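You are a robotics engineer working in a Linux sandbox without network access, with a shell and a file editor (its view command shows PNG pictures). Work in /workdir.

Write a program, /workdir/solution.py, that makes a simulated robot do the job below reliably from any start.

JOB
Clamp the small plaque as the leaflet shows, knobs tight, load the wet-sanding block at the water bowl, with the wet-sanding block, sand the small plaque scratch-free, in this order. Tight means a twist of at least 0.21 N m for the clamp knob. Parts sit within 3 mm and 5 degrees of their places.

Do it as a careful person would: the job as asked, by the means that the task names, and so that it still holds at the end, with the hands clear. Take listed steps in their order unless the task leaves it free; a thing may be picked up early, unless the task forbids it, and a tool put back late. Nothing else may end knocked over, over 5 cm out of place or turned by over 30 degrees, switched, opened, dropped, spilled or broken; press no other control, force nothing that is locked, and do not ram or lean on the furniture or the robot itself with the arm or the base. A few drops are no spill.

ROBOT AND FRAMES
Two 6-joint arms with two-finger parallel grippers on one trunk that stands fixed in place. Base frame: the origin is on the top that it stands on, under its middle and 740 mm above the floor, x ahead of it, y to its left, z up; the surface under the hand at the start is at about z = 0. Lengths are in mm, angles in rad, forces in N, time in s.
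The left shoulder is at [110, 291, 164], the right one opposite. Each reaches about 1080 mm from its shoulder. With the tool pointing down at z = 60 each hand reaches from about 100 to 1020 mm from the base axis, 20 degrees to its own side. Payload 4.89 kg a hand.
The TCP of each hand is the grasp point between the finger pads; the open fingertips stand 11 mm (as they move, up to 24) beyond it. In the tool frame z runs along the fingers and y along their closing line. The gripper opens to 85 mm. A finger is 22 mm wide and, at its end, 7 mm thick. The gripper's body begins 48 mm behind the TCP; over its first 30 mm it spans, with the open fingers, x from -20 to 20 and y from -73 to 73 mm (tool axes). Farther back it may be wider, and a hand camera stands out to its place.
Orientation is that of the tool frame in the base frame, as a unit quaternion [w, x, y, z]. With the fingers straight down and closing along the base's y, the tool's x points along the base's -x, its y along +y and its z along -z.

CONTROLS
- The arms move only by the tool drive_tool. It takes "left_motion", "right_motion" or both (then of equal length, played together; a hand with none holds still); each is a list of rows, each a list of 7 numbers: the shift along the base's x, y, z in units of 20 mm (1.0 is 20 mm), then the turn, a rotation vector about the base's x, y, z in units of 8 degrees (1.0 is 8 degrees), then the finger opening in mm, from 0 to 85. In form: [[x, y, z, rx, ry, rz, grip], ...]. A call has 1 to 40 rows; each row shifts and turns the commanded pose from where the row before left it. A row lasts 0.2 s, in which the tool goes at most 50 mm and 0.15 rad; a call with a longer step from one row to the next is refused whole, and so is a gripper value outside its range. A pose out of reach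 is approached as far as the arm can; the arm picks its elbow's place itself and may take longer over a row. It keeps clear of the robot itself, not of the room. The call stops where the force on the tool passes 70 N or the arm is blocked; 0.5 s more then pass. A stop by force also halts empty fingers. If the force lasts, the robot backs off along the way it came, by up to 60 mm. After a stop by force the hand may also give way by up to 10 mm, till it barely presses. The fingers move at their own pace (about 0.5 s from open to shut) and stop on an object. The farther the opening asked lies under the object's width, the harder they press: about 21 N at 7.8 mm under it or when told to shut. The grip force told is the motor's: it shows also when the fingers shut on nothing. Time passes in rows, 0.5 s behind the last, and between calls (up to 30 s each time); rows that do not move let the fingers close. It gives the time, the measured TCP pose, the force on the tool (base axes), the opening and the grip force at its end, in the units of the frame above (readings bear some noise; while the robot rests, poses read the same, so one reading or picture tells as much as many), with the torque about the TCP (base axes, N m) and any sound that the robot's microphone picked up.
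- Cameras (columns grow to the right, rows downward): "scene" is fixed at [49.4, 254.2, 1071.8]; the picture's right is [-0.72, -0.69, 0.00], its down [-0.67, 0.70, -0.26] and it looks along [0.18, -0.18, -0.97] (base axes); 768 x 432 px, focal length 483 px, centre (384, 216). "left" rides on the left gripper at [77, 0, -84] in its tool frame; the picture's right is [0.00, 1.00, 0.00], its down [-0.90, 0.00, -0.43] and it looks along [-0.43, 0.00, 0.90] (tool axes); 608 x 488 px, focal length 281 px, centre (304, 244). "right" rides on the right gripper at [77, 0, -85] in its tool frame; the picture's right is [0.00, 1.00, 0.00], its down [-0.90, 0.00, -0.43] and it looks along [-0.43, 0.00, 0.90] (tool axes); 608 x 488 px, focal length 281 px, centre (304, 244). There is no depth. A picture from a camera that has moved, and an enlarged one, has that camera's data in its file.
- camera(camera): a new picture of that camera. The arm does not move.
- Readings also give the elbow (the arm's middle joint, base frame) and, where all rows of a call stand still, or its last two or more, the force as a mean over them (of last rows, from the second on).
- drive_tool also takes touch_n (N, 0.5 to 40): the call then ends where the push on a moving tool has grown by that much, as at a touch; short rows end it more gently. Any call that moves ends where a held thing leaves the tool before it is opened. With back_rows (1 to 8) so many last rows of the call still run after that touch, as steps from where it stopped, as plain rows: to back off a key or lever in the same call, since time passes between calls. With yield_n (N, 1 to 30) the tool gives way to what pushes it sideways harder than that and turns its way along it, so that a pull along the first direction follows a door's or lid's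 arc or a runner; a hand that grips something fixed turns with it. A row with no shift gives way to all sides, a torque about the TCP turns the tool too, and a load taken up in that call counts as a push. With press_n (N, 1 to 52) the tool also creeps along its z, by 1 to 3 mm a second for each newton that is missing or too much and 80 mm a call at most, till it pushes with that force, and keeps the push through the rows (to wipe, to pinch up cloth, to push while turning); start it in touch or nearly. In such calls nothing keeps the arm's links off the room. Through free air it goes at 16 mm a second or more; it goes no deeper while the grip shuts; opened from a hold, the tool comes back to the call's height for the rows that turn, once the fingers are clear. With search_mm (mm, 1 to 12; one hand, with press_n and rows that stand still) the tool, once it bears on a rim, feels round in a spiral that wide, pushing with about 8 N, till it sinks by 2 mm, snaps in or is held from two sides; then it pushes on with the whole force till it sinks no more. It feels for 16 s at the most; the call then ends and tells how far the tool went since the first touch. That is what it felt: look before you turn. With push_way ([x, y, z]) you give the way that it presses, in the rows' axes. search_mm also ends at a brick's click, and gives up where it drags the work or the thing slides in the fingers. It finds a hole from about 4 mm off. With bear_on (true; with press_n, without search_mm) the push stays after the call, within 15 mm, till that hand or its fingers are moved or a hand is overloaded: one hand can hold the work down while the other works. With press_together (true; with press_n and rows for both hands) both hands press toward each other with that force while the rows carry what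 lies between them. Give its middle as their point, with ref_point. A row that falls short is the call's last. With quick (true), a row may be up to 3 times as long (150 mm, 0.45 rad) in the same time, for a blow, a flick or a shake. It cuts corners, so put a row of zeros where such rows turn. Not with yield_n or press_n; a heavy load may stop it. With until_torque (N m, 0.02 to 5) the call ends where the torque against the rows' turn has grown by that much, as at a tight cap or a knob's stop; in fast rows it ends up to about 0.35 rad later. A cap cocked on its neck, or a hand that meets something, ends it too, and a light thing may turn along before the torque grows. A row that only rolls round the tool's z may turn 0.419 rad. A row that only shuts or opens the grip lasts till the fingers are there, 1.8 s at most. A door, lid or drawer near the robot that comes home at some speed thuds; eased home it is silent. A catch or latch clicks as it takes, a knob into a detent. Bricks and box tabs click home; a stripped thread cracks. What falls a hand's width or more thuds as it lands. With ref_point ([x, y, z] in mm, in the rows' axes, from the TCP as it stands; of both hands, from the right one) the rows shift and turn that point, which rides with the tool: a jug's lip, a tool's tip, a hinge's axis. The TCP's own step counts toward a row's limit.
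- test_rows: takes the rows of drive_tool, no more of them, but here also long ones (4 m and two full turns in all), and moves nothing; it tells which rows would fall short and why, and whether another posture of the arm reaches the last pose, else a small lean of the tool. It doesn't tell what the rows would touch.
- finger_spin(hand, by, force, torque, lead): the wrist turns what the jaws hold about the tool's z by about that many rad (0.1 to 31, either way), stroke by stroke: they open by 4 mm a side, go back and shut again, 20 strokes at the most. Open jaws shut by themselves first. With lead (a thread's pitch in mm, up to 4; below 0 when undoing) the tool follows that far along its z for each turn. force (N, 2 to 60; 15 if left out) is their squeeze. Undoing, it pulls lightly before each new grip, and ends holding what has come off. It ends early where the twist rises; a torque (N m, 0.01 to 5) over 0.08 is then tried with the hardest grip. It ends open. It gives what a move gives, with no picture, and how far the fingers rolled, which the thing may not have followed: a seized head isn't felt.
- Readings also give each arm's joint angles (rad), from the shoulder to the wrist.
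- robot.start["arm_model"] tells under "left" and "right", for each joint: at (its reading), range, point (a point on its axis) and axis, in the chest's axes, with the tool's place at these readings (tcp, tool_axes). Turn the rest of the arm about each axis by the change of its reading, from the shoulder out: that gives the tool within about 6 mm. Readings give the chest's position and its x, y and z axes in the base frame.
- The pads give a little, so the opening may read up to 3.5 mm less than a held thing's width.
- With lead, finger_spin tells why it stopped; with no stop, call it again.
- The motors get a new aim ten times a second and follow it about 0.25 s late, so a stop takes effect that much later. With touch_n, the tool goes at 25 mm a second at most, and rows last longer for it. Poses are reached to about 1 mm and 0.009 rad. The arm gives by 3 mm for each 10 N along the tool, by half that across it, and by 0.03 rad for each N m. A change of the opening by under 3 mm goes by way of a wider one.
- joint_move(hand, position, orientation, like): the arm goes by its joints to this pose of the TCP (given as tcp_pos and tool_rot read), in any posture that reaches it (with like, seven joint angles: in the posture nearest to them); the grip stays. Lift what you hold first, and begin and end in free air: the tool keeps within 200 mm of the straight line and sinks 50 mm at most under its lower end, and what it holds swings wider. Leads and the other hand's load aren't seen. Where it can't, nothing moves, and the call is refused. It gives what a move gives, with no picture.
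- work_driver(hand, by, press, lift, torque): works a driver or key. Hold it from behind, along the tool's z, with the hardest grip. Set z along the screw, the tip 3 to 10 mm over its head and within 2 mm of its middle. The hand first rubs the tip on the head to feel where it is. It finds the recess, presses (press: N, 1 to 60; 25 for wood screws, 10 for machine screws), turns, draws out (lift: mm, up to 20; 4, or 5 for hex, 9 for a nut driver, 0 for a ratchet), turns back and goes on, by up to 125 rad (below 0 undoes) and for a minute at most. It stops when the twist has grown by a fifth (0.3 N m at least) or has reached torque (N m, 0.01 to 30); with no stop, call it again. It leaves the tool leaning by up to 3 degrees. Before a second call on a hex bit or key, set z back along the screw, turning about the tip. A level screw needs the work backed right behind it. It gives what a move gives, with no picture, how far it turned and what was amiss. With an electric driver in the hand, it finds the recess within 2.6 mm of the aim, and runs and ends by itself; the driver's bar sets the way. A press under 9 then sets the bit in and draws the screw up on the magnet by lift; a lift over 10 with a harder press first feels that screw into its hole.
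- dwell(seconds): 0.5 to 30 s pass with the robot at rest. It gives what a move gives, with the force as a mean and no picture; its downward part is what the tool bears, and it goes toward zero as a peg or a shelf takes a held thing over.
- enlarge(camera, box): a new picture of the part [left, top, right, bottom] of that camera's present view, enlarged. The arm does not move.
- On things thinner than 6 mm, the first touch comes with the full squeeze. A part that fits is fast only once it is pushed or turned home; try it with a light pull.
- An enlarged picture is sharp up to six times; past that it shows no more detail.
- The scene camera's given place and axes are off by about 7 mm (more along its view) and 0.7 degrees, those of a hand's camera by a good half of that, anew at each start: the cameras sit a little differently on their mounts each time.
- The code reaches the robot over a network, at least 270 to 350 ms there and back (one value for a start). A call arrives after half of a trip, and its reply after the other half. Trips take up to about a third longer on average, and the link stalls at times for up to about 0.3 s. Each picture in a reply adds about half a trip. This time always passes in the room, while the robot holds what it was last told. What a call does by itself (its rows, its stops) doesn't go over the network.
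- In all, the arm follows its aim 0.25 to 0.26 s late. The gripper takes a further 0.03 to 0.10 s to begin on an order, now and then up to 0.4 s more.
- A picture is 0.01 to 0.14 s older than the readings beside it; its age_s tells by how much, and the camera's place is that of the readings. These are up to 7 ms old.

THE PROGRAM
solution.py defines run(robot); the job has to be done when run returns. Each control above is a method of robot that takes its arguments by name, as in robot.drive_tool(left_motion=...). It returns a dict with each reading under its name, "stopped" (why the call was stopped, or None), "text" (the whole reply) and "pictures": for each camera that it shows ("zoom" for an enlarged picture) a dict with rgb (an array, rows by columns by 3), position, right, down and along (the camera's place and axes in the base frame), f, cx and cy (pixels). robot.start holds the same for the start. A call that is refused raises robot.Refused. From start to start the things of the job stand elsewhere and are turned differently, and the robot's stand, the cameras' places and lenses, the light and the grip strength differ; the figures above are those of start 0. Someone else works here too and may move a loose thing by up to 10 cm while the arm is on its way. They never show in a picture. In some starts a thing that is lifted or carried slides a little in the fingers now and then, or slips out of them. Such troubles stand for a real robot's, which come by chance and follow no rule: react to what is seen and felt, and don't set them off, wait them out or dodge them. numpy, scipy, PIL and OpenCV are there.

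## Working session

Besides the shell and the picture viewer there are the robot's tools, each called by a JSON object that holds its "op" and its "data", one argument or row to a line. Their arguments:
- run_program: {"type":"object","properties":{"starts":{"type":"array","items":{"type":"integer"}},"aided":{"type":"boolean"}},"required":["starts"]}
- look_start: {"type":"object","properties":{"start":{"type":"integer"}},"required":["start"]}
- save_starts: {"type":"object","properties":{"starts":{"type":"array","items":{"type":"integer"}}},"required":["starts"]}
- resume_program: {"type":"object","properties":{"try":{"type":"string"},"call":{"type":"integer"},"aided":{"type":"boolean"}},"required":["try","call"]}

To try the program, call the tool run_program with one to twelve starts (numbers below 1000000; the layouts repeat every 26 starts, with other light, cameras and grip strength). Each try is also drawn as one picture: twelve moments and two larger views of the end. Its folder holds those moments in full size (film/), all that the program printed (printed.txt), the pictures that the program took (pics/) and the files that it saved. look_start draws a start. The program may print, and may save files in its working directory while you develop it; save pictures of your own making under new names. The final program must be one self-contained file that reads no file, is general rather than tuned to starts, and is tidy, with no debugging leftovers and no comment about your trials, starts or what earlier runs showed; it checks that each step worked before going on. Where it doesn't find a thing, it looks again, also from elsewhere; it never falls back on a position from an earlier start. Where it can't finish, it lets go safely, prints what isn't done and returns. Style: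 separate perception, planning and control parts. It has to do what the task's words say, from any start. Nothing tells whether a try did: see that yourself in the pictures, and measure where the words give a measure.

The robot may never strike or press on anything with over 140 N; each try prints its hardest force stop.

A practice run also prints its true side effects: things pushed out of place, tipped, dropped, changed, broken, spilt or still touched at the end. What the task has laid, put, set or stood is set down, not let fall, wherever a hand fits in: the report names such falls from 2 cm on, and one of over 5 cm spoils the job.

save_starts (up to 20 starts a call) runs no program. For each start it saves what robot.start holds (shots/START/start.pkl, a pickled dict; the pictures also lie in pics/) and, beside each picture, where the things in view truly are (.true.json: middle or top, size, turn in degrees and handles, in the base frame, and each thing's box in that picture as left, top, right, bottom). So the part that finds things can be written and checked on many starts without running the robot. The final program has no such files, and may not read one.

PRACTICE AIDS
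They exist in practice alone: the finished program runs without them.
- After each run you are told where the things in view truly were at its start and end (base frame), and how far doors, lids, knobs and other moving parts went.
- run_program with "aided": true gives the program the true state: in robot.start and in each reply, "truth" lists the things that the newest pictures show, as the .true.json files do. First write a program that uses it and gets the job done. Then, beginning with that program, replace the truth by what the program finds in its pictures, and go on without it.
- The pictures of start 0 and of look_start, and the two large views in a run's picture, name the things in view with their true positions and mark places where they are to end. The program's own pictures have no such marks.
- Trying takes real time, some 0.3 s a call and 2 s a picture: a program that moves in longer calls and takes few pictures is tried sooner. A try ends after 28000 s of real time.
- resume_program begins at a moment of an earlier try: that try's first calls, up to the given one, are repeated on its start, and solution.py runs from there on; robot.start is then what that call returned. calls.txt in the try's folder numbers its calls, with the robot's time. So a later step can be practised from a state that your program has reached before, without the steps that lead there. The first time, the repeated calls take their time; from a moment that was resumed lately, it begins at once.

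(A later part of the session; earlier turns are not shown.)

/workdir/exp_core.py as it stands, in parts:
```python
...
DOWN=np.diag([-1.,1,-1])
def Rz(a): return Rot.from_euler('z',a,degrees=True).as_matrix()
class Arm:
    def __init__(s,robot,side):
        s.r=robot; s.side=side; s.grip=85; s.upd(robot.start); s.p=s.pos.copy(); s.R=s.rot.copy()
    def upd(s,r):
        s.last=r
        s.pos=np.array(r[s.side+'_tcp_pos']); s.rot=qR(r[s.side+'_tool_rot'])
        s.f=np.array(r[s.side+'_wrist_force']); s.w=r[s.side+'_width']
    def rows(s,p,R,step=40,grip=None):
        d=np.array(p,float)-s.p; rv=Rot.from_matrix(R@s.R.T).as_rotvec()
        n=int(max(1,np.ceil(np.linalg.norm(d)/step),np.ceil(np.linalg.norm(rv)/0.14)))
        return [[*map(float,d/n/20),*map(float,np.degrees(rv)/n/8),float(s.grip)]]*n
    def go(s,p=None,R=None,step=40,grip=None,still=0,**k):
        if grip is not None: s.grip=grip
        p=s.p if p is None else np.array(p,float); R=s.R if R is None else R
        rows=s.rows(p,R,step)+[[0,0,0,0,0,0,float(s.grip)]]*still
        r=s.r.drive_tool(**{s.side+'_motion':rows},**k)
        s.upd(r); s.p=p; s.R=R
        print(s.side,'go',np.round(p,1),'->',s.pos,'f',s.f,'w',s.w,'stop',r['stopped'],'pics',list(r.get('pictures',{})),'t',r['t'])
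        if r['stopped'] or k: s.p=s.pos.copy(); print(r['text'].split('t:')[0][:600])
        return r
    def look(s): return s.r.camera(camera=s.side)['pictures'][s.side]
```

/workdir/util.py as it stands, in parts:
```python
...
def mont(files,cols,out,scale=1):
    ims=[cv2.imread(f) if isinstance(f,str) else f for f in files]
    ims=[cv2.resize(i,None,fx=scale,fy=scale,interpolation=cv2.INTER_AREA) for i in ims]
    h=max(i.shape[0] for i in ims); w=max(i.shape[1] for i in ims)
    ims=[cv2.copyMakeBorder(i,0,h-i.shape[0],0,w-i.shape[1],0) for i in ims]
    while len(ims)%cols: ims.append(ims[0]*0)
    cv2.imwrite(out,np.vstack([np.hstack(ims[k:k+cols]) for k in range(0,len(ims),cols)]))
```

```bash
cd /workdir; ls runs/004_start0/pics; head -c 1500 runs/004_start0/printed.txt; python3 -c "
from util import *
f=sorted(glob.glob('runs/004_start0/pics/0*.png'))[3:]
mont(f[:6],3,'v/a.png'); mont(f[6:],3,'v/b.png')"
```

```text
000_left.json
000_left.png
000_right.json
000_right.png
000_scene.json
000_scene.png
003_left.json
003_left.png
004_zoom.json
004_zoom.png
007_left.json
007_left.png
009_left.json
009_left.png
011_left.json
011_left.png
014_left.json
014_left.png
017_right.json
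017_right.png
020_right.json
020_right.png
022_right.json
022_right.png
left go [300. 331. 200.] -> [299.3 331.7 200.4] f [-0.3 -0.7  0.5] w 85.2 stop None pics [] t 1.6
t: 1.6
left_tcp_pos: [299.3, 331.7, 200.4]
left_tool_rot: [0.001, 0.0, 1.0, 0.001]
left_wrist_force: [-0.3, -0.7, 0.5]
left_moment: [-0.03, 0.03, -0.04]
left_width: 85.2
left_finger_force: 0.0
left_joint angles: [-0.199, -0.696, 0.0, 2.389, 1.696, 1.573, -0.199]
left_elbow: [-207.6, 359.0, 493.3]
right_tcp_pos: [560.6, 19.0, 303.4]
right_tool_rot: [0.0, 0.0, 1.0, 0.0]
right_wrist_force: [0.7, 0.3, 0.0]
right_moment: [0.01, 0.03, 0.0]
right_width: 85.2
right_finger_force: 0.0
right_joint angles: [0.517, 0.387, 0.0, 1.215, 1.602, 1.571, 0.517]
right_elbow: [197.0, -333.0, 558.8]
left joints allow a turn about the tool's z of: [2.793, -3.142]
chest position: [-0.1, -0.0, 164.0]
chest axes: [[1.0, 0.0, 0.0], [0.0, 1.0, 0.0], [0.0, 0.0, 1.0]]
dict_keys(['stopped', 'text', 't', 'left_tcp_pos', 'left_tool_rot', 'left_wrist_force', 'left_moment', 'left_width', 'left_finger_force', 'left_joint angles', 'left_elbow', 'right_tcp_pos', 'right_tool_rot', 'right_wrist_force', 'right_moment', 'right_width', 'right_finger_force', 'right_joint angles', 'right_elbow', "left joints allow a turn about the tool's z of", 'chest position', 'chest axes', 'pictures'])
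left go [300. 331.  90.] -> [300.4 331.9  89. ] f [-0.3 -0.4 -0.2] w 85.2 stop None pics [] t 3.0
left go [340. 331. 120.] -> [340.7 330.3 118. ] f [ 1.2 -0.3 -0.8] w 85.2 stop None pics [] t 5.3
left go [400. 215. 120.] -> [400.7 213.3 118
```

View /workdir/v/a.png

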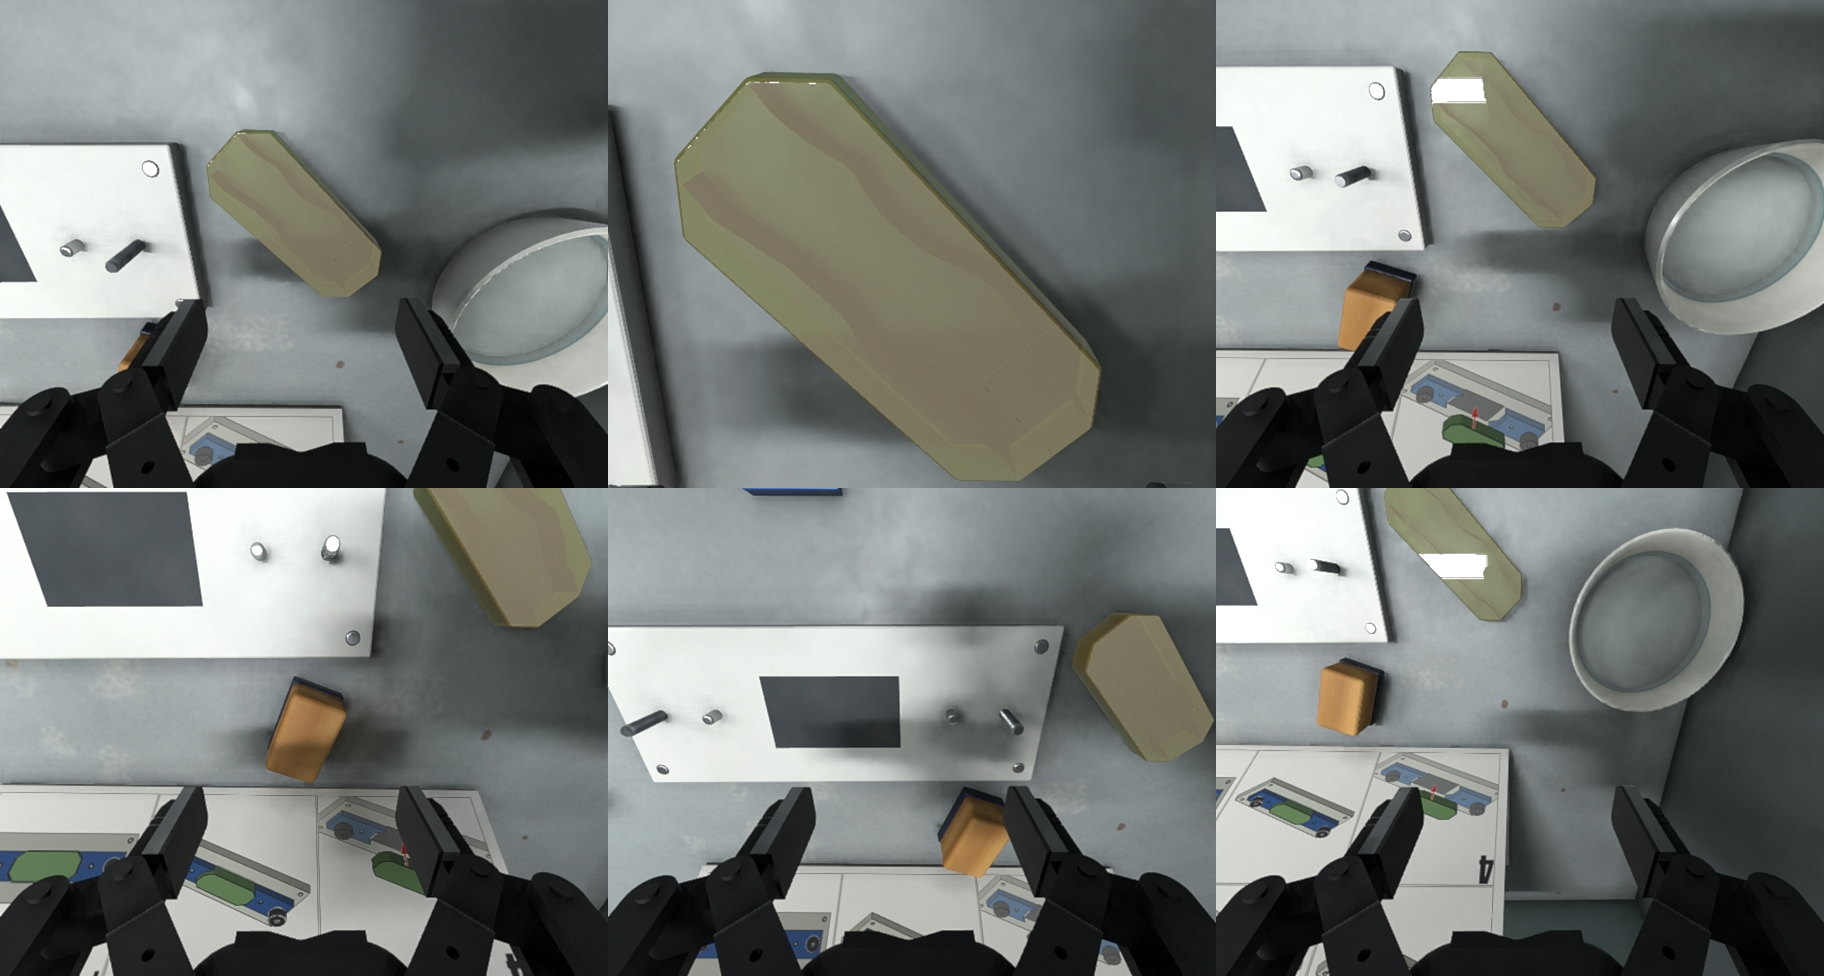

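View /workdir/v/b.png

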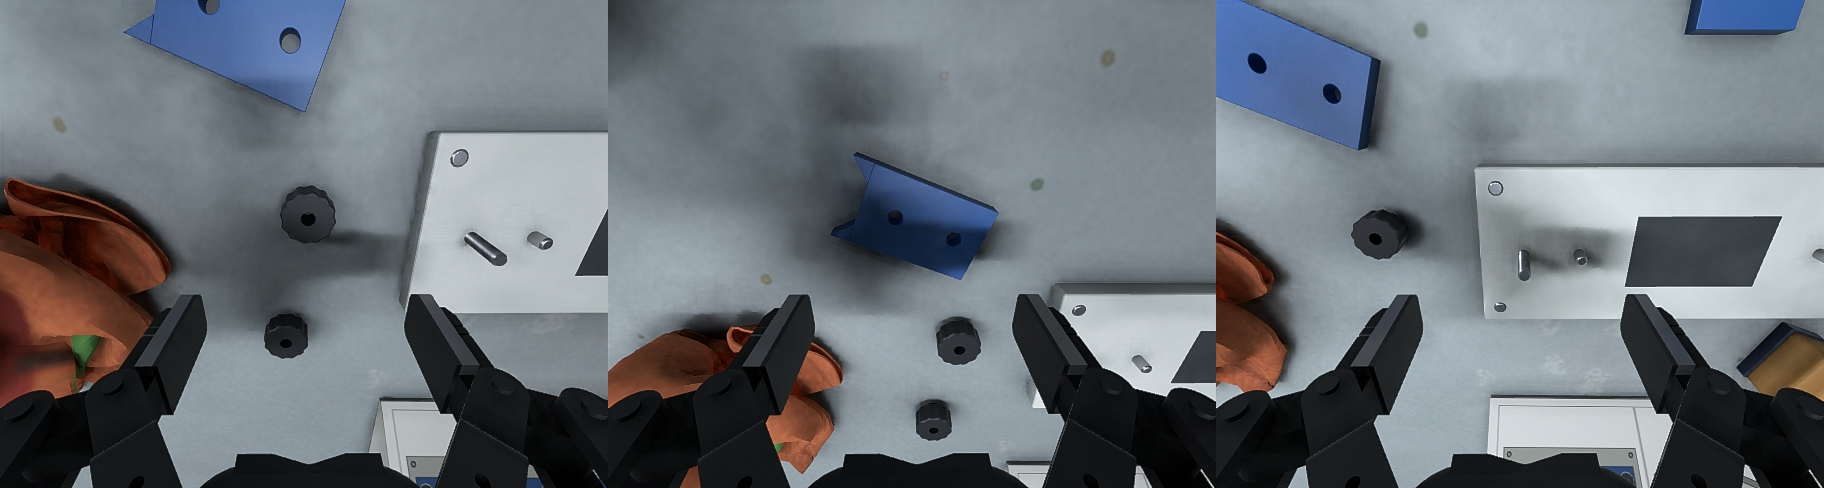

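```bash
cd /workdir; cat exp_core.py > solution.py; cat >> solution.py <<'EOF'
def zoomat(robot,side,pic,P,half):
    X=np.array(P,float)-pic['position']; w=X@pic['along']
    u=pic['cx']+pic['f']*(X@pic['right'])/w; v=pic['cy']+pic['f']*(X@pic['down'])/w
    h=half*pic['f']/w
    return robot.enlarge(camera=side,box=[int(u-h),int(v-h*.8),int(u+h),int(v+h*.8)])
def run(robot):
    L=Arm(robot,'left'); R=Arm(robot,'right')
    R.go([450,-200,300])
    P=[282,331,18]
    for dx,z in ((0,70),(40,70),(77,70),(100,70),(60,110),(-20,45)):
        L.go([282+dx,331,z],still=2); p=L.look(); zoomat(robot,'left',p,P,62)
    L.go([320,331,70],still=2); p=L.look()
    zoomat(robot,'left',p,[282+25,331+25,18],30);zoomat(robot,'left',p,[282,331,18],30);zoomat(robot,'left',p,[282-25,331-25,18],30)
EOF
```

```text
(no output)
```

{"op": "run_program", "data": {
  "starts": [0]
}}

```text
start 0: the program crashed; ended at 11 s after 10 calls; force stops 0; side effects: none; picture: runs/005_start0/film.png
truly, at the start (base frame, mm): small plaque middle [282.0, 331.0, 9.0], turned 44.0 degrees; jig jaw middle [185.0, -153.0, 6.0], turned 68.0 degrees; jig jaw middle [120.0, 96.0, 6.0], turned 0.0 degrees; clamp knob middle [281.0, -119.0, 10.0], turned 140.0 degrees; clamp knob middle [378.0, -134.0, 10.0], turned 137.0 degrees; wet-sanding block middle [406.0, 215.0, 21.0], turned 159.0 degrees; water bowl middle [343.0, 492.0, 22.0], turned -76.0 degrees; sanding leaflet middle [564.0, 157.0, 133.0], turned -91.0 degrees
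truly, at the end (base frame, mm): small plaque middle [282.0, 331.0, 9.0], turned 44.0 degrees; jig jaw middle [185.0, -153.0, 6.0], turned 68.0 degrees; jig jaw middle [120.0, 96.0, 6.0], turned 0.0 degrees; clamp knob middle [281.0, -119.0, 10.0], turned 140.0 degrees; clamp knob middle [378.0, -134.0, 10.0], turned 137.0 degrees; wet-sanding block middle [406.0, 215.0, 21.0], turned 159.0 degrees; water bowl middle [343.0, 492.0, 22.0], turned -76.0 degrees; sanding leaflet middle [564.0, 157.0, 133.0], turned -91.0 degrees; orange t-shirt middle [353.0, -317.0, 31.0]
right go [ 450. -200.  300.] -> [ 447.8 -199.3  298.3] f [0.7 0.3 0.1] w 85.2 stop None pics [] t 2.1
left go [282. 331.  70.] -> [281.4 331.3  70.1] f [ 0.  -0.5 -0.3] w 85.2 stop None pics [] t 4.8
left go [322. 331.  70.] -> [321.9 330.9  68.8] f [-0.2 -0.5  0.3] w 85.2 stop None pics [] t 7.3
left go [359. 331.  70.] -> [358.6 331.2  68.9] f [0.2 0.2 0.4] w 85.2 stop None pics [] t 9.8
Traceback (most recent call last):
  File "solution.py", line 37, in run
    L.go([282+dx,331,z],still=2); p=L.look(); zoomat(robot,'left',p,P,62)
                                              ~~~~~~^^^^^^^^^^^^^^^^^^^^^
  File "solution.py", line 31, in zoomat
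    return robot.enlarge(camera=side,box=[int(u-h),int(v-h*.8),int(u+h),int(v+h*.8)])
           ~~~~~~~~~~~~~^^^^^^^^^^^^^^^^^^^^^^^^^^^^^^^^^^^^^^^^^^^^^^^^^^^^^^^^^^^^^
Refused: -3 is not a number from 0 to 488
```

```bash
cd /workdir; d=$(ls -d runs/* | tail -1); cat $d/printed.txt | head -20; python3 -c "
from util import *
f=sorted(glob.glob('$d/pics/0*zoom.png'))
mont(f,3,'v/a.png')"
```

```text
right go [ 450. -200.  300.] -> [ 447.8 -199.3  298.3] f [0.7 0.3 0.1] w 85.2 stop None pics [] t 2.1
left go [282. 331.  70.] -> [281.4 331.3  70.1] f [ 0.  -0.5 -0.3] w 85.2 stop None pics [] t 4.8
left go [322. 331.  70.] -> [321.9 330.9  68.8] f [-0.2 -0.5  0.3] w 85.2 stop None pics [] t 7.3
left go [359. 331.  70.] -> [358.6 331.2  68.9] f [0.2 0.2 0.4] w 85.2 stop None pics [] t 9.8
Traceback (most recent call last):
  File "solution.py", line 37, in run
    L.go([282+dx,331,z],still=2); p=L.look(); zoomat(robot,'left',p,P,62)
                                              ~~~~~~^^^^^^^^^^^^^^^^^^^^^
  File "solution.py", line 31, in zoomat
    return robot.enlarge(camera=side,box=[int(u-h),int(v-h*.8),int(u+h),int(v+h*.8)])
           ~~~~~~~~~~~~~^^^^^^^^^^^^^^^^^^^^^^^^^^^^^^^^^^^^^^^^^^^^^^^^^^^^^^^^^^^^^
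```

View /workdir/v/a.png

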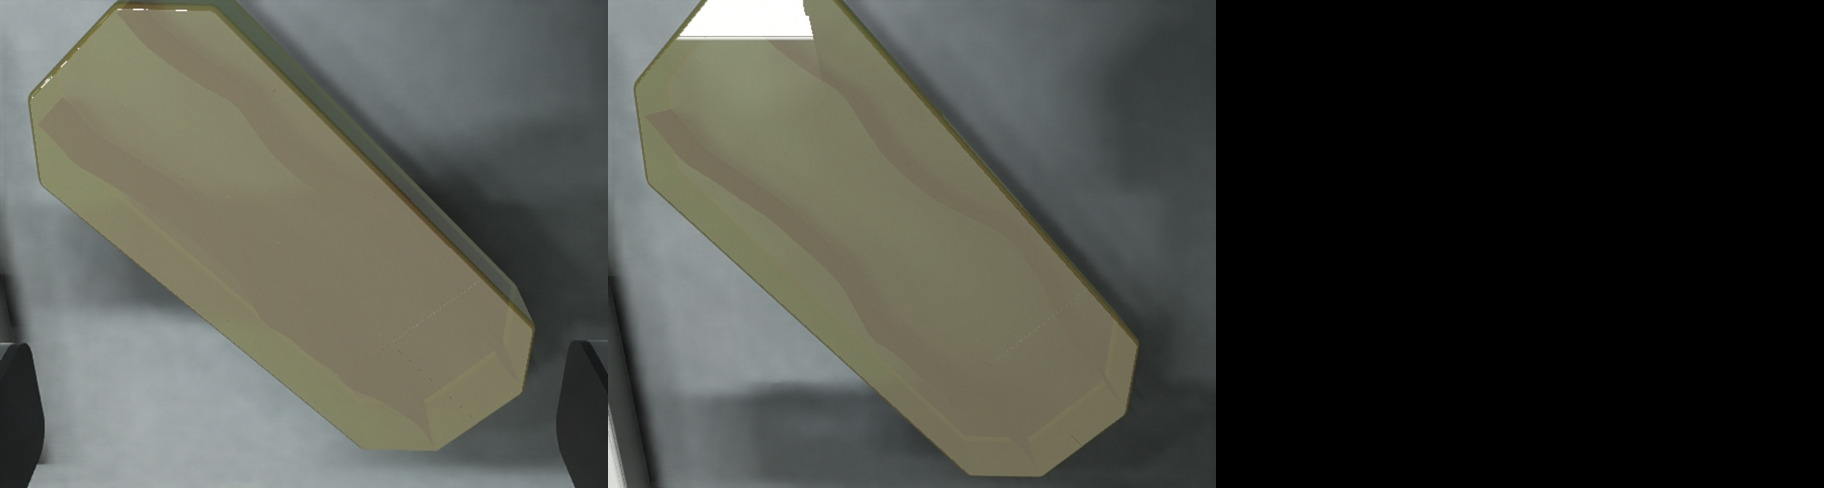

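```bash
cd /workdir; cat >> exp_core.py <<'EOF'
def zoomat(robot,side,pic,P,half):
    X=np.array(P,float)-pic['position']; w=X@pic['along']
    u=pic['cx']+pic['f']*(X@pic['right'])/w; v=pic['cy']+pic['f']*(X@pic['down'])/w
    h=half*pic['f']/w
    H,W=pic['rgb'].shape[:2]
    return robot.enlarge(camera=side,box=[max(0,int(u-h)),max(0,int(v-h*.8)),min(W,int(u+h)),min(H,int(v+h*.8))])
EOF
cat exp_core.py > solution.py; cat >> solution.py <<'EOF'
def run(robot):
    L=Arm(robot,'left'); R=Arm(robot,'right')
    R.go([450,-200,300])
    P=[282,331,18]
    for dx,z in ((77,110),(120,150),(-45,50)):
        L.go([282+dx,331,z],still=2); p=L.look(); zoomat(robot,'left',p,P,62)
    L.go([300,331,50],still=2); p=L.look()
    zoomat(robot,'left',p,[282+28,331+28,18],32);zoomat(robot,'left',p,[282,331,18],32);zoomat(robot,'left',p,[282-28,331-28,18],32)
EOF
```

```text
(no output)
```

{"op": "run_program", "data": {
  "starts": [0]
}}

```text
start 0: the program ran to its end; ended at 15 s after 15 calls; force stops 0; side effects: none; picture: runs/006_start0/film.png
truly, at the start (base frame, mm): small plaque middle [282.0, 331.0, 9.0], turned 44.0 degrees; jig jaw middle [185.0, -153.0, 6.0], turned 68.0 degrees; jig jaw middle [120.0, 96.0, 6.0], turned 0.0 degrees; clamp knob middle [281.0, -119.0, 10.0], turned 140.0 degrees; clamp knob middle [378.0, -134.0, 10.0], turned 137.0 degrees; wet-sanding block middle [406.0, 215.0, 21.0], turned 159.0 degrees; water bowl middle [343.0, 492.0, 22.0], turned -76.0 degrees; sanding leaflet middle [564.0, 157.0, 133.0], turned -91.0 degrees
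truly, at the end (base frame, mm): small plaque middle [282.0, 331.0, 9.0], turned 44.0 degrees; jig jaw middle [185.0, -153.0, 6.0], turned 68.0 degrees; jig jaw middle [120.0, 96.0, 6.0], turned 0.0 degrees; clamp knob middle [281.0, -119.0, 10.0], turned 140.0 degrees; clamp knob middle [378.0, -134.0, 10.0], turned 137.0 degrees; wet-sanding block middle [406.0, 215.0, 21.0], turned 159.0 degrees; water bowl middle [343.0, 492.0, 22.0], turned -76.0 degrees; sanding leaflet middle [564.0, 157.0, 133.0], turned -91.0 degrees; orange t-shirt middle [353.0, -317.0, 31.0]
right go [ 450. -200.  300.] -> [ 448.  -199.4  298.5] f [0.7 0.4 0.1] w 85.2 stop None pics [] t 2.1
left go [359. 331. 110.] -> [359.3 331.6 111.6] f [ 0.  -0.5 -0.3] w 85.2 stop None pics [] t 4.4
left go [402. 331. 150.] -> [402.9 329.6 149.8] f [-0.2 -0.5  0.3] w 85.2 stop None pics [] t 7.1
left go [237. 331.  50.] -> [268.8 329.8  66.9] f [0.2 0.2 0.4] w 85.2 stop None pics [] t 10.0
left go [300. 331.  50.] -> [333.5 330.9  65.5] f [-0.7  0.5  0.3] w 85.2 stop None pics [] t 12.7
```

```bash
cd /workdir; d=$(ls -d runs/* | tail -1);  python3 -c "
from util import *
f=sorted(glob.glob('$d/pics/0*zoom.png'))
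ims=[cv2.imread(x) for x in f]
def hp(i):
    g=i.astype(float); return np.clip(128+8*(g-cv2.GaussianBlur(g,(0,0),6)),0,255).astype('uint8')
mont(ims+[hp(i) for i in ims[3:]],3,'v/a.png')"
```

```text
(no output)
```

View /workdir/v/a.png

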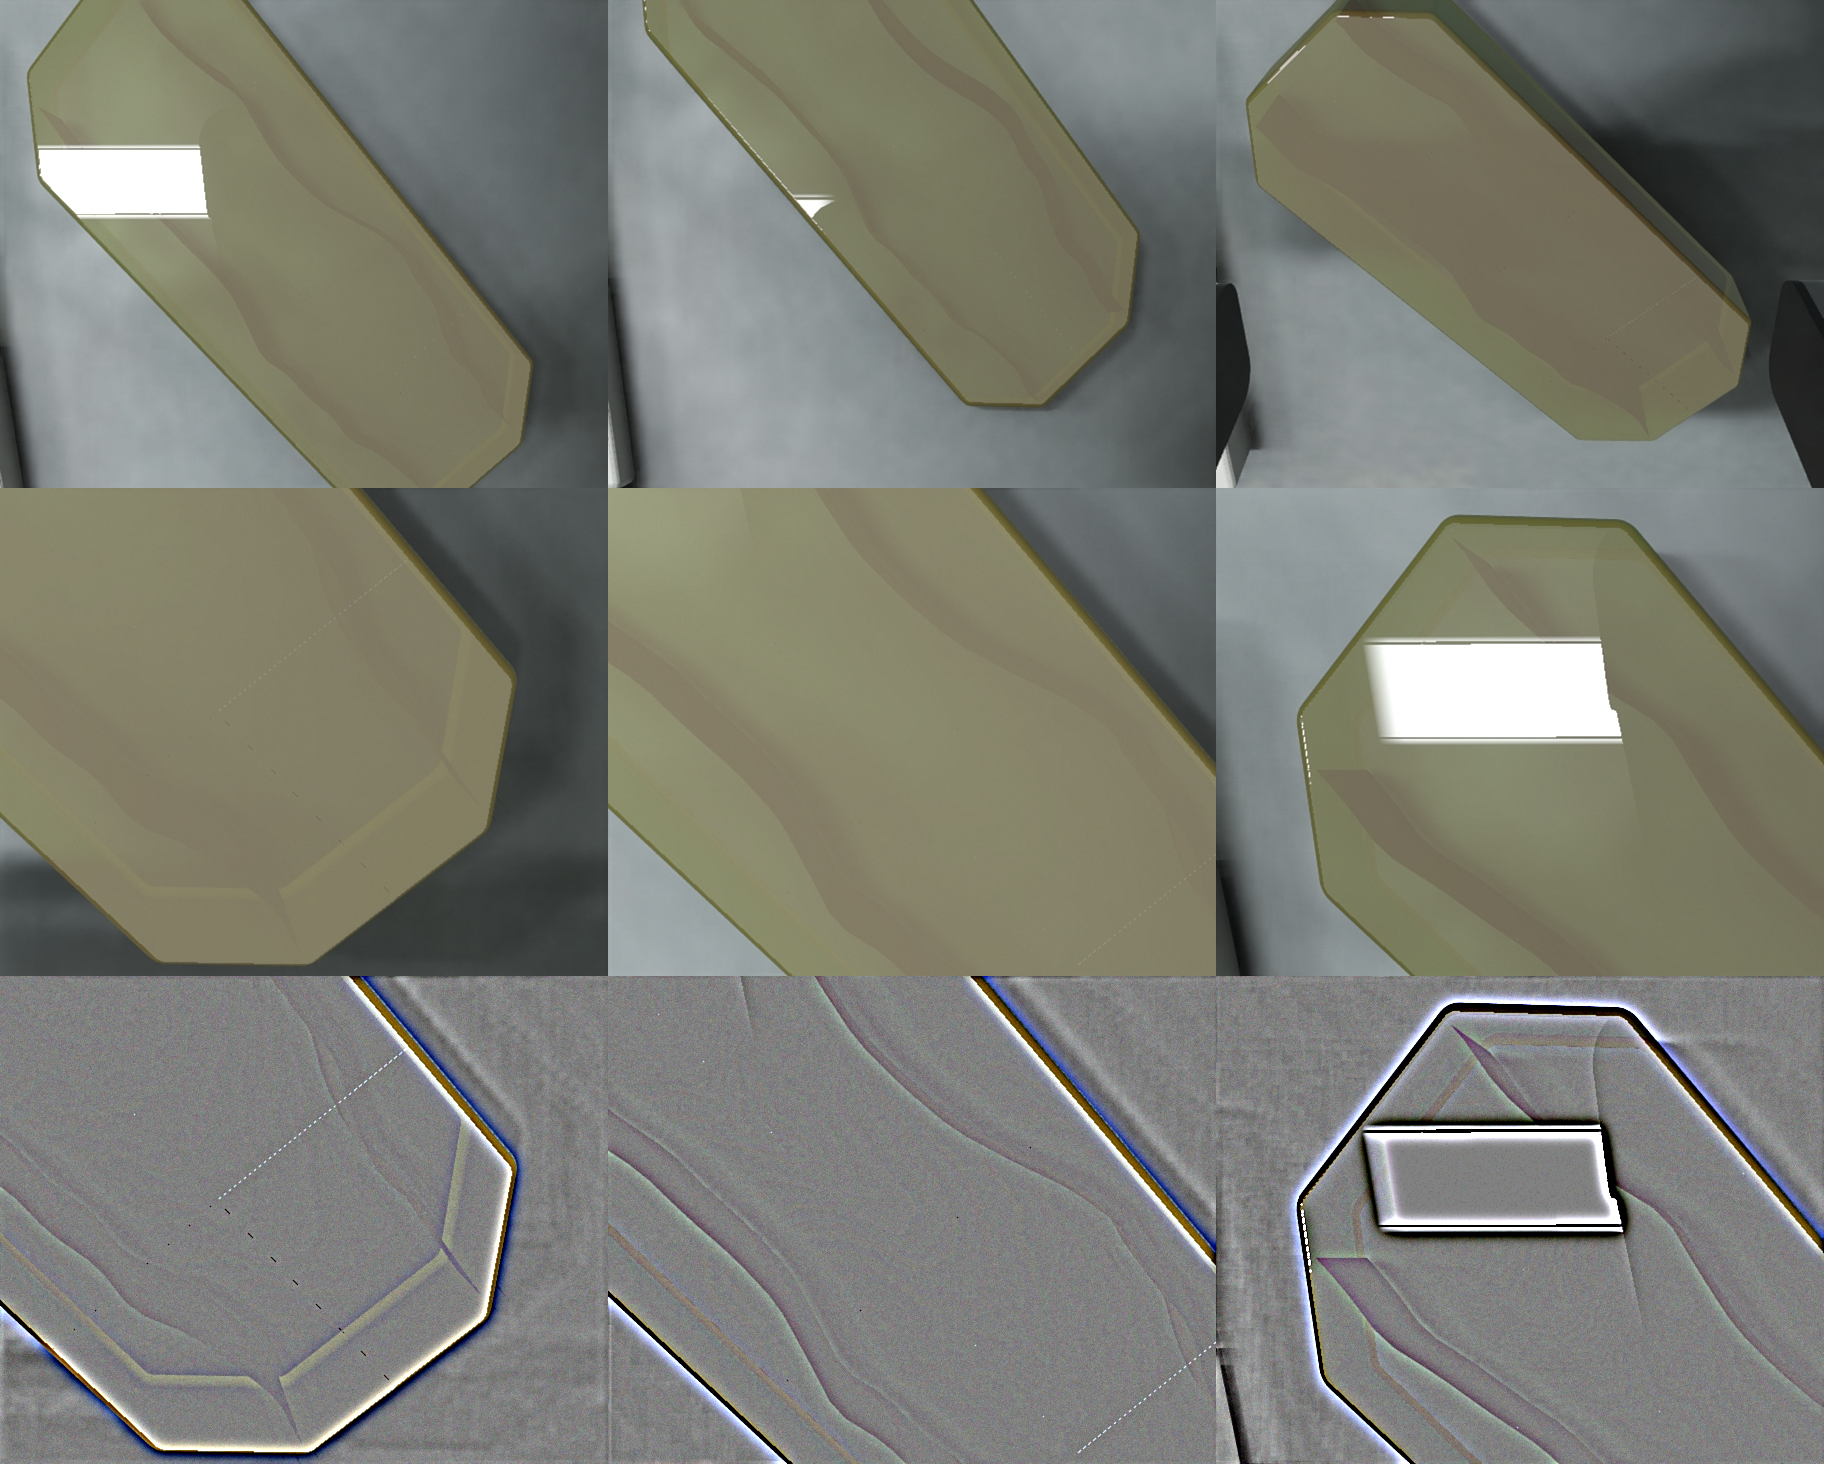

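```bash
cd /workdir; python3 - <<'EOF'
s=open('exp_core.py').read()
s=s.replace("rows=s.rows(p,R,step)+","s.p=s.pos.copy(); s.R=s.rot.copy()\n        rows=s.rows(p,R,step)+")
s=s.replace("'pics',list(r.get('pictures',{})),","'rot',np.round(np.degrees(Rot.from_matrix(s.rot@R.T).as_rotvec()),2),")
s=s.replace("    def look(s): return s.r.camera(camera=s.side)['pictures'][s.side]","""    def look(s):
        r=s.r.camera(camera=s.side); s.upd(r); p=r['pictures'][s.side]; p['tcp']=s.pos.copy(); p['R']=s.rot.copy(); p['side']=s.side; VIEWS.append(p); return p""")
s=s.replace("DOWN=","VIEWS=[]\ndef dump(): pickle.dump(VIEWS,open('views.pkl','wb'))\nDOWN=",1)
open('exp_core.py','w').write(s)
EOF
cat exp_core.py > solution.py; cat >> solution.py <<'EOF'
def view(A,P,yaw,d,lean=0):
    R=Rz(yaw)@Rot.from_euler('y',lean,degrees=True).as_matrix()@DOWN
    cam=R@np.array([77,0,-84.]); al=R@np.array([-.431,0,.902])
    A.go(np.array(P)-al*d-cam,R,still=1); return A.look()
def run(robot):
    L=Arm(robot,'left'); R=Arm(robot,'right')
    L.go([400,403,300])
    R.go([400,-50,300])
    for i in range(3): R.go([300,-50,150],DOWN)
    for i in range(3): R.go([300,-50,150+i*.5],DOWN,still=2)
    for i in range(3):
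        r=robot.drive_tool(right_motion=[[0,0,0,0,0,0,85]]); R.upd(r); print('zero',R.pos)
    for i in range(4):
        r=robot.drive_tool(right_motion=[[0.025,0,0,0,0,0,85]]); R.upd(r); print('+.5',R.pos)
    for i in range(4):
        r=robot.drive_tool(right_motion=[[-0.025,0,0,0,0,0,85]]); R.upd(r); print('-.5',R.pos)
    r=robot.dwell(seconds=1); R.upd(r); print(R.pos)
    C=[288,90,16]
    for yaw,d,lean in ((0,230,0),(0,200,25),(60,220,0),(90,220,0),(-60,220,0),(-90,220,0),(-90,200,-15),(0,220,-20)):
        view(R,C,yaw,d,lean)
    for yaw in (0,80,-60):
        p=view(R,[288,-15,30],yaw,170); q=zoomat(robot,'right',p,[288,-15,30],45)['pictures']['zoom']; q.update(tcp=R.pos.copy(),R=R.rot.copy(),side='right'); VIEWS.append(q)
    for P in ([185,-153,6],[281,-119,10]):
      for yaw,lean in ((0,0),(70,20),(-40,-15)):
        p=view(R,P,yaw,170,lean); q=zoomat(robot,'right',p,P,58 if P[2]==6 else 25)['pictures']['zoom']; q.update(tcp=R.pos.copy(),R=R.rot.copy(),side='right'); VIEWS.append(q)
    R.go([300,-100,150],DOWN)
    for yaw,lean in ((0,0),(60,0),(-70,0),(-20,-25)):
        P=[406,215,21]; p=view(R,P,yaw,190,lean); q=zoomat(robot,'right',p,P,50)['pictures']['zoom']; q.update(tcp=R.pos.copy(),R=R.rot.copy(),side='right'); VIEWS.append(q)
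    R.go([200,-50,150],DOWN)
    for g in (85,70,52,40,32,0):
        R.go([200,-50,50],DOWN,grip=g,still=3); R.go([200,-50,0],DOWN,touch_n=3,step=3); print('tip',g,R.w,R.pos,R.f); R.go([200,-50,50],DOWN); R.look()
    dump()
EOF
```

```text
(no output)
```

{"op": "run_program", "data": {
  "starts": [0]
}}

```text
start 0: the program crashed; ended at 27 s after 22 calls; force stops 0; side effects: none; picture: runs/007_start0/film.png
truly, at the start (base frame, mm): small plaque middle [282.0, 331.0, 9.0], turned 44.0 degrees; jig jaw middle [185.0, -153.0, 6.0], turned 68.0 degrees; jig jaw middle [120.0, 96.0, 6.0], turned 0.0 degrees; clamp knob middle [281.0, -119.0, 10.0], turned 140.0 degrees; clamp knob middle [378.0, -134.0, 10.0], turned 137.0 degrees; wet-sanding block middle [406.0, 215.0, 21.0], turned 159.0 degrees; water bowl middle [343.0, 492.0, 22.0], turned -76.0 degrees; sanding leaflet middle [564.0, 157.0, 133.0], turned -91.0 degrees
truly, at the end (base frame, mm): small plaque middle [282.0, 331.0, 9.0], turned 44.0 degrees; jig jaw middle [185.0, -153.0, 6.0], turned 68.0 degrees; jig jaw middle [120.0, 96.0, 6.0], turned 0.0 degrees; clamp knob middle [281.0, -119.0, 10.0], turned 140.0 degrees; clamp knob middle [378.0, -134.0, 10.0], turned 137.0 degrees; wet-sanding block middle [406.0, 215.0, 21.0], turned 159.0 degrees; water bowl middle [343.0, 492.0, 22.0], turned -76.0 degrees; sanding leaflet middle [564.0, 157.0, 133.0], turned -91.0 degrees; orange t-shirt middle [353.0, -317.0, 31.0]
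left go [400. 403. 300.] -> [400.1 402.8 299.8] f [-0.4 -0.8  0.2] w 85.2 stop None rot [0. 0. 0.] t 0.9
right go [400. -50. 300.] -> [400.4 -50.2 301.8] f [-0.7  0.9  0.7] w 85.2 stop None rot [ 0.11 -0.23  0.  ] t 2.8
right go [300. -50. 150.] -> [300.  -51.4 146.6] f [0.3 0.3 0.5] w 85.2 stop None rot [-0.11 -0.11  0.  ] t 4.6
right go [300. -50. 150.] -> [300.4 -49.7 150.6] f [-0.4  0.1  0.3] w 85.2 stop None rot [0. 0. 0.] t 5.7
right go [300. -50. 150.] -> [299.5 -49.2 150.5] f [0.2 0.2 0.4] w 85.2 stop None rot [0. 0. 0.] t 6.7
right go [300. -50. 150.] -> [300.5 -49.8 149.3] f [-0.1  0.  -1.1] w 85.2 stop None rot [0. 0. 0.] t 8.1
right go [300.  -50.  150.5] -> [298.8 -50.  150.3] f [ 0.3  0.2 -0.3] w 85.2 stop None rot [0. 0. 0.] t 9.6
right go [300. -50. 151.] -> [299.8 -49.8 152.2] f [ 0.   0.2 -0.8] w 85.2 stop None rot [0. 0. 0.] t 11.0
zero [299.8 -49.8 152.2]
zero [299.8 -49.8 152.2]
zero [299.8 -49.8 152.2]
+.5 [301.4 -49.9 152. ]
+.5 [301.3 -49.8 152. ]
+.5 [302.8 -49.8 152. ]
+.5 [302.7 -49.8 152.1]
-.5 [301.9 -49.2 151.9]
-.5 [302.2 -49.4 151.9]
-.5 [301.5 -49.3 151.9]
-.5 [300.7 -49.9 151.8]
[300.7 -49.9 151.7]
right go [265.9  90.  139.5] -> [267.8  89.8 139.8] f [-0.8 -0.2 -0.1] w 85.2 stop None rot [ 0.    0.34 -0.11] t 26.2
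Traceback (most recent call last):
  File "solution.py", line 56, in run
    view(R,C,yaw,d,lean)
    ~~~~^^^^^^^^^^^^^^^^
  File "solution.py", line 40, in view
    A.go(np.array(P)-al*d-cam,R,still=1); return A.look()
                                                 ~~~~~~^^
  File "solution.py", line 30, in look
    r=s.r.camera(camera=s.side); s.upd(r); p=r['pictures'][s.side]; p['tcp']=s.pos.copy(); p['R']=s.rot.copy(); p['side']=s.side; VIEWS.append(p); return p
                                 ~~~~~^^^
  File "solution.py", line 13, in upd
    s.pos=np.array(r[s.side+'_tcp_pos']); s.rot=qR(r[s.side+'_tool_rot'])
                   ~^^^^^^^^^^^^^^^^^^^
KeyError: 'right_tcp_pos'
```

```bash
cd /workdir; d=$(ls -d runs/* | tail -1); ls $d; head -42 $d/printed.txt | cut -c1-150
```

```text
calls.txt
film
film.png
pics
printed.txt
solution.py
left go [400. 403. 300.] -> [400.1 402.8 299.8] f [-0.4 -0.8  0.2] w 85.2 stop None rot [0. 0. 0.] t 0.9
right go [400. -50. 300.] -> [400.4 -50.2 301.8] f [-0.7  0.9  0.7] w 85.2 stop None rot [ 0.11 -0.23  0.  ] t 2.8
right go [300. -50. 150.] -> [300.  -51.4 146.6] f [0.3 0.3 0.5] w 85.2 stop None rot [-0.11 -0.11  0.  ] t 4.6
right go [300. -50. 150.] -> [300.4 -49.7 150.6] f [-0.4  0.1  0.3] w 85.2 stop None rot [0. 0. 0.] t 5.7
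right go [300. -50. 150.] -> [299.5 -49.2 150.5] f [0.2 0.2 0.4] w 85.2 stop None rot [0. 0. 0.] t 6.7
right go [300. -50. 150.] -> [300.5 -49.8 149.3] f [-0.1  0.  -1.1] w 85.2 stop None rot [0. 0. 0.] t 8.1
right go [300.  -50.  150.5] -> [298.8 -50.  150.3] f [ 0.3  0.2 -0.3] w 85.2 stop None rot [0. 0. 0.] t 9.6
right go [300. -50. 151.] -> [299.8 -49.8 152.2] f [ 0.   0.2 -0.8] w 85.2 stop None rot [0. 0. 0.] t 11.0
zero [299.8 -49.8 152.2]
zero [299.8 -49.8 152.2]
zero [299.8 -49.8 152.2]
+.5 [301.4 -49.9 152. ]
+.5 [301.3 -49.8 152. ]
+.5 [302.8 -49.8 152. ]
+.5 [302.7 -49.8 152.1]
-.5 [301.9 -49.2 151.9]
-.5 [302.2 -49.4 151.9]
-.5 [301.5 -49.3 151.9]
-.5 [300.7 -49.9 151.8]
[300.7 -49.9 151.7]
right go [265.9  90.  139.5] -> [267.8  89.8 139.8] f [-0.8 -0.2 -0.1] w 85.2 stop None rot [ 0.    0.34 -0.11] t 26.2
Traceback (most recent call last):
  File "solution.py", line 56, in run
    view(R,C,yaw,d,lean)
    ~~~~^^^^^^^^^^^^^^^^
  File "solution.py", line 40, in view
    A.go(np.array(P)-al*d-cam,R,still=1); return A.look()
                                                 ~~~~~~^^
  File "solution.py", line 30, in look
    r=s.r.camera(camera=s.side); s.upd(r); p=r['pictures'][s.side]; p['tcp']=s.pos.copy(); p['R']=s.rot.copy(); p['side']=s.side; VIEWS.append(p); ret
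                                 ~~~~~^^^
  File "solution.py", line 13, in upd
    s.pos=np.array(r[s.side+'_tcp_pos']); s.rot=qR(r[s.side+'_tool_rot'])
                   ~^^^^^^^^^^^^^^^^^^^
KeyError: 'right_tcp_pos'
```

```bash
cd /workdir; sed -i 's/r=s.r.camera(camera=s.side); s.upd(r); /r=s.r.camera(camera=s.side); /' exp_core.py solution.py; python3 - <<'EOF'
s=open('/workdir/solution.py').read()
a=s.index("    for i in range(3): R.go([300,-50,150],DOWN)"); b=s.index("    C=[288")
open('/workdir/solution.py','w').write(s[:a]+s[b:])
EOF
```

```text
(no output)
```

{"op": "run_program", "data": {
  "starts": [0]
}}

```text
start 0: the program ran to its end; ended at 126 s after 83 calls; force stops 0; side effects: none; picture: runs/008_start0/film.png
truly, at the start (base frame, mm): small plaque middle [282.0, 331.0, 9.0], turned 44.0 degrees; jig jaw middle [185.0, -153.0, 6.0], turned 68.0 degrees; jig jaw middle [120.0, 96.0, 6.0], turned 0.0 degrees; clamp knob middle [281.0, -119.0, 10.0], turned 140.0 degrees; clamp knob middle [378.0, -134.0, 10.0], turned 137.0 degrees; wet-sanding block middle [406.0, 215.0, 21.0], turned 159.0 degrees; water bowl middle [343.0, 492.0, 22.0], turned -76.0 degrees; sanding leaflet middle [564.0, 157.0, 133.0], turned -91.0 degrees
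truly, at the end (base frame, mm): small plaque middle [282.0, 331.0, 9.0], turned 44.0 degrees; jig jaw middle [185.0, -153.0, 6.0], turned 68.0 degrees; jig jaw middle [120.0, 96.0, 6.0], turned 0.0 degrees; clamp knob middle [281.0, -119.0, 10.0], turned 140.0 degrees; clamp knob middle [378.0, -134.0, 10.0], turned 137.0 degrees; wet-sanding block middle [406.0, 215.0, 21.0], turned 159.0 degrees; water bowl middle [343.0, 492.0, 22.0], turned -76.0 degrees; orange t-shirt middle [353.0, -317.0, 31.0]; sanding leaflet middle [564.0, 157.0, 133.0], turned -91.0 degrees
asked; the commanded pose now lies on the row's line, as far along as the tool got rot [-0.23  0.    0.23] t 99.3

tip 70 69.9 [199.7 -50.4  16.3] [-0.2  0.   1.3]
right go [200. -50.  50.] -> [200.1 -48.6  50.2] f [-0.3 -0.8 -1.1] w 69.9 stop None rot [ 0.   -0.11 -0.11] t 100.4
right go [200. -50.  50.] -> [200.2 -49.8  50.1] f [-0.1 -0.7  0.7] w 52.0 stop None rot [-0.11 -0.11 -0.11] t 102.5
right go [200. -50.   0.] -> [200.4 -50.5  20.7] f [0.4 0.4 0.7] w 52.0 stop stopped in row 12 (right hand): the force on the tool changed by as much as was asked; the commanded pose now lies on the row's line, as far along as the tool got rot [-0.11  0.   -0.11] t 105.8

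tip 52 52.0 [200.4 -50.5  20.7] [0.4 0.4 0.7]
right go [200. -50.  50.] -> [199.9 -51.7  49.6] f [-0.1  0.1 -0.8] w 52.0 stop None rot [ 0.46  0.23 -0.11] t 106.8
right go [200. -50.  50.] -> [200.  -49.2  50.8] f [-0.2 -1.   0.6] w 40.0 stop None rot [-0.11 -0.11  0.23] t 109.0
right go [200. -50.   0.] -> [200.1 -49.1  22.5] f [-0.8 -0.2  0.3] w 40.0 stop stopped in row 11 (right hand): the force on the tool changed by as much as was asked; the commanded pose now lies on the row's line, as far along as the tool got rot [-0.11  0.    0.23] t 112.0

tip 40 40.0 [200.1 -49.1  22.5] [-0.8 -0.2  0.3]
right go [200. -50.  50.] -> [199.9 -49.2  50.2] f [-0.2 -0.1  0.1] w 40.0 stop None rot [ 0.   -0.11  0.23] t 113.1
right go [200. -50.  50.] -> [200.6 -50.   49.9] f [ 0.5 -0.9 -0.3] w 32.0 stop None rot [-0.11 -0.11 -0.34] t 115.3
right go [200. -50.   0.] -> [201.  -49.7  23.3] f [ 0.5  0.3 -0.6] w 32.0 stop stopped in row 11 (right hand): the force on the tool changed by as much as was asked; the commanded pose now lies on the row's line, as far along as the tool got rot [-0.11  0.   -0.34] t 118.3

tip 32 32.0 [201.  -49.7  23.3] [ 0.5  0.3 -0.6]
right go [200. -50.  50.] -> [199.9 -50.5  50.3] f [ 0.1 -0.4  0.8] w 32.0 stop None rot [0.34 0.34 0.23] t 119.4
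right go [200. -50.  50.] -> [199.3 -49.6  50.4] f [0.6 1.1 0.3] w 0.1 stop None rot [-0.11  0.    0.23] t 121.5
right go [200. -50.   0.] -> [199.7 -50.2  23.9] f [-0.2 -0.8  0.7] w 0.1 stop stopped in row 11 (right hand): the force on the tool changed by as much as was asked; the commanded pose now lies on the row's line, as far along as the tool got rot [-0.11 -0.11  0.23] t 124.6

tip 0 0.1 [199.7 -50.2  23.9] [-0.2 -0.8  0.7]
right go [200. -50.  50.] -> [199.3 -50.6  49.1] f [ 0.  -1.3 -0.8] w 0.1 stop None rot [ 0.   -0.11 -0.34] t 125.6
```

```bash
cd /workdir; d=$(ls -d runs/* | tail -1); ls $d; grep -a "^tip\|Error\|touch" $d/printed.txt | cut -c1-250; head -30 $d/printed.txt | cut -c1-130
```

```text
calls.txt
film
film.png
pics
printed.txt
solution.py
views.pkl
tip 85 85.2 [199.6 -49.1  11. ] [-0.2  0.4 -0.1]
tip 70 69.9 [199.7 -50.4  16.3] [-0.2  0.   1.3]
tip 52 52.0 [200.4 -50.5  20.7] [0.4 0.4 0.7]
tip 40 40.0 [200.1 -49.1  22.5] [-0.8 -0.2  0.3]
tip 32 32.0 [201.  -49.7  23.3] [ 0.5  0.3 -0.6]
tip 0 0.1 [199.7 -50.2  23.9] [-0.2 -0.8  0.7]
left go [400. 403. 300.] -> [400.2 402.6 299.5] f [-0.4 -0.9  0.2] w 85.2 stop None rot [0. 0. 0.] t 0.9
right go [400. -50. 300.] -> [400.5 -50.  301.7] f [-0.8  0.8  0.6] w 85.2 stop None rot [ 0.11 -0.23  0.  ] t 2.8
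right go [265.9  90.  139.5] -> [265.   89.8 136.3] f [0.3 0.2 0.4] w 85.2 stop None rot [-0.23  0.34 -0.11] t 5.2
right go [320.4  90.  107.3] -> [321.5  89.3 106.7] f [-0.3 -0.2  0.3] w 85.2 stop None rot [ 0.14 -0.04  0.09] t 7.6
right go [279.1  74.6 130.4] -> [280.   75.5 131.5] f [ 0.2 -0.2  0.7] w 85.2 stop None rot [0. 0. 0.] t 11.0
right go [288.   72.2 130.4] -> [286.8  72.7 130.3] f [ 0.2 -0.3 -0.9] w 85.2 stop None rot [0.08 0.08 0.16] t 13.3
right go [279.1 105.4 130.4] -> [279.8 106.1 130.1] f [-1.2  0.2 -0.1] w 85.2 stop None rot [-0.2   0.11 -0.26] t 18.7
right go [288.  107.8 130.4] -> [288.  106.2 130.8] f [-0.9  0.3 -0.4] w 85.2 stop None rot [0.16 0.   0.16] t 21.1
right go [288.  123.8 106.7] -> [286.2 124.5 106.9] f [-0.3  1.4  0.5] w 85.2 stop None rot [-0.11 -0.18 -0.14] t 23.1
right go [232.1  90.  117.4] -> [234.1  88.5 117.6] f [ 0.3 -0.4  0.1] w 85.2 stop None rot [-0.13 -0.17  0.09] t 27.1
right go [291.7 -15.   99.3] -> [291.  -12.9 100. ] f [-0.7 -0.2 -0.2] w 85.2 stop None rot [ 0.23 -0.11  0.23] t 29.2
right go [288.6 -11.3  99.3] -> [288.8 -12.6  98.8] f [ 0.1  0.3 -0.1] w 85.2 stop None rot [-0.09 -0.07 -0.14] t 33.3
right go [289.9 -18.2  99.3] -> [290.9 -16.9  98. ] f [ 0.  -0.2 -0.1] w 85.2 stop None rot [ 0.07  0.36 -0.16] t 39.0
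right go [ 188.7 -153.    75.3] -> [ 188.9 -153.6   73.7] f [0.4 0.3 0.8] w 85.2 stop None rot [0.23 0.11 0.34] t 42.7
right go [ 194.3 -127.4   69.9] -> [ 193.9 -127.    72.1] f [ 0.3  0.6 -0.1] w 85.2 stop None rot [ 0.07 -0.01 -0.17] t 46.6
right go [ 174.  -143.8   73.9] -> [ 175.  -143.9   73.9] f [ 0.   0.2 -0.2] w 85.2 stop None rot [-0.04 -0.04 -0.13] t 51.7
right go [ 284.7 -119.    79.3] -> [ 284.7 -117.7   80.9] f [ 0.2 -0.3  0.3] w 85.2 stop None rot [-0.11  0.23  0.  ] t 55.0
right go [290.3 -93.4  73.9] -> [290.3 -94.7  72.1] f [-0.5  0.6  0.4] w 85.2 stop None rot [0.24 0.01 0.14] t 59.1
right go [ 270.  -109.8   77.9] -> [ 269.2 -109.4   79.4] f [-0.2 -0.6  0.4] w 85.2 stop None rot [-0.11 -0.26 -0.22] t 64.2
right go [ 300. -100.  150.] -> [299.8 -99.7 149.4] f [ 0.5 -0.7  0.7] w 85.2 stop None rot [0.23 0.11 0.11] t 67.3
right go [401.1 215.  108.4] -> [402.2 216.1 107.7] f [ 0.3  0.1 -0.1] w 85.2 stop None rot [-0.46  0.34 -0.11] t 70.2
right go [403.6 210.8 108.4] -> [403.  209.7 108.9] f [ 0.4  0.2 -0.1] w 85.2 stop None rot [0.45 0.13 0.1 ] t 73.9
right go [404.3 219.6 108.4] -> [404.7 219.6 108.1] f [ 0.  -0.1  0.6] w 85.2 stop None rot [0.32 0.06 0.11] t 79.4
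right go [367.1 229.1  98.1] -> [368.  229.9  98.3] f [-0.6  0.2 -0.2] w 85.2 stop None rot [ 0.1   0.13 -0.03] t 82.9
right go [200. -50. 150.] -> [198.2 -51.2 148.3] f [-0.6  0.3 -0.7] w 85.2 stop None rot [ 0.23 -0.23 -0.23] t 86.6
right go [200. -50.  50.] -> [200.9 -49.4  52.5] f [0.2 0.  0. ] w 85.2 stop None rot [-0.46 -0.11  0.23] t 88.6
right go [200. -50.   0.] -> [199.6 -49.1  11. ] f [-0.2  0.4 -0.1] w 85.2 stop stopped in row 16 (right hand): the force on the t

tip 85 85.2 [199.6 -49.1  11. ] [-0.2  0.4 -0.1]
right go [200. -50.  50.] -> [199.2 -50.4  49.7] f [-0.9  0.1 -0.2] w 85.2 stop None rot [ 0.46 -0.11 -0.34] t 93.7
```

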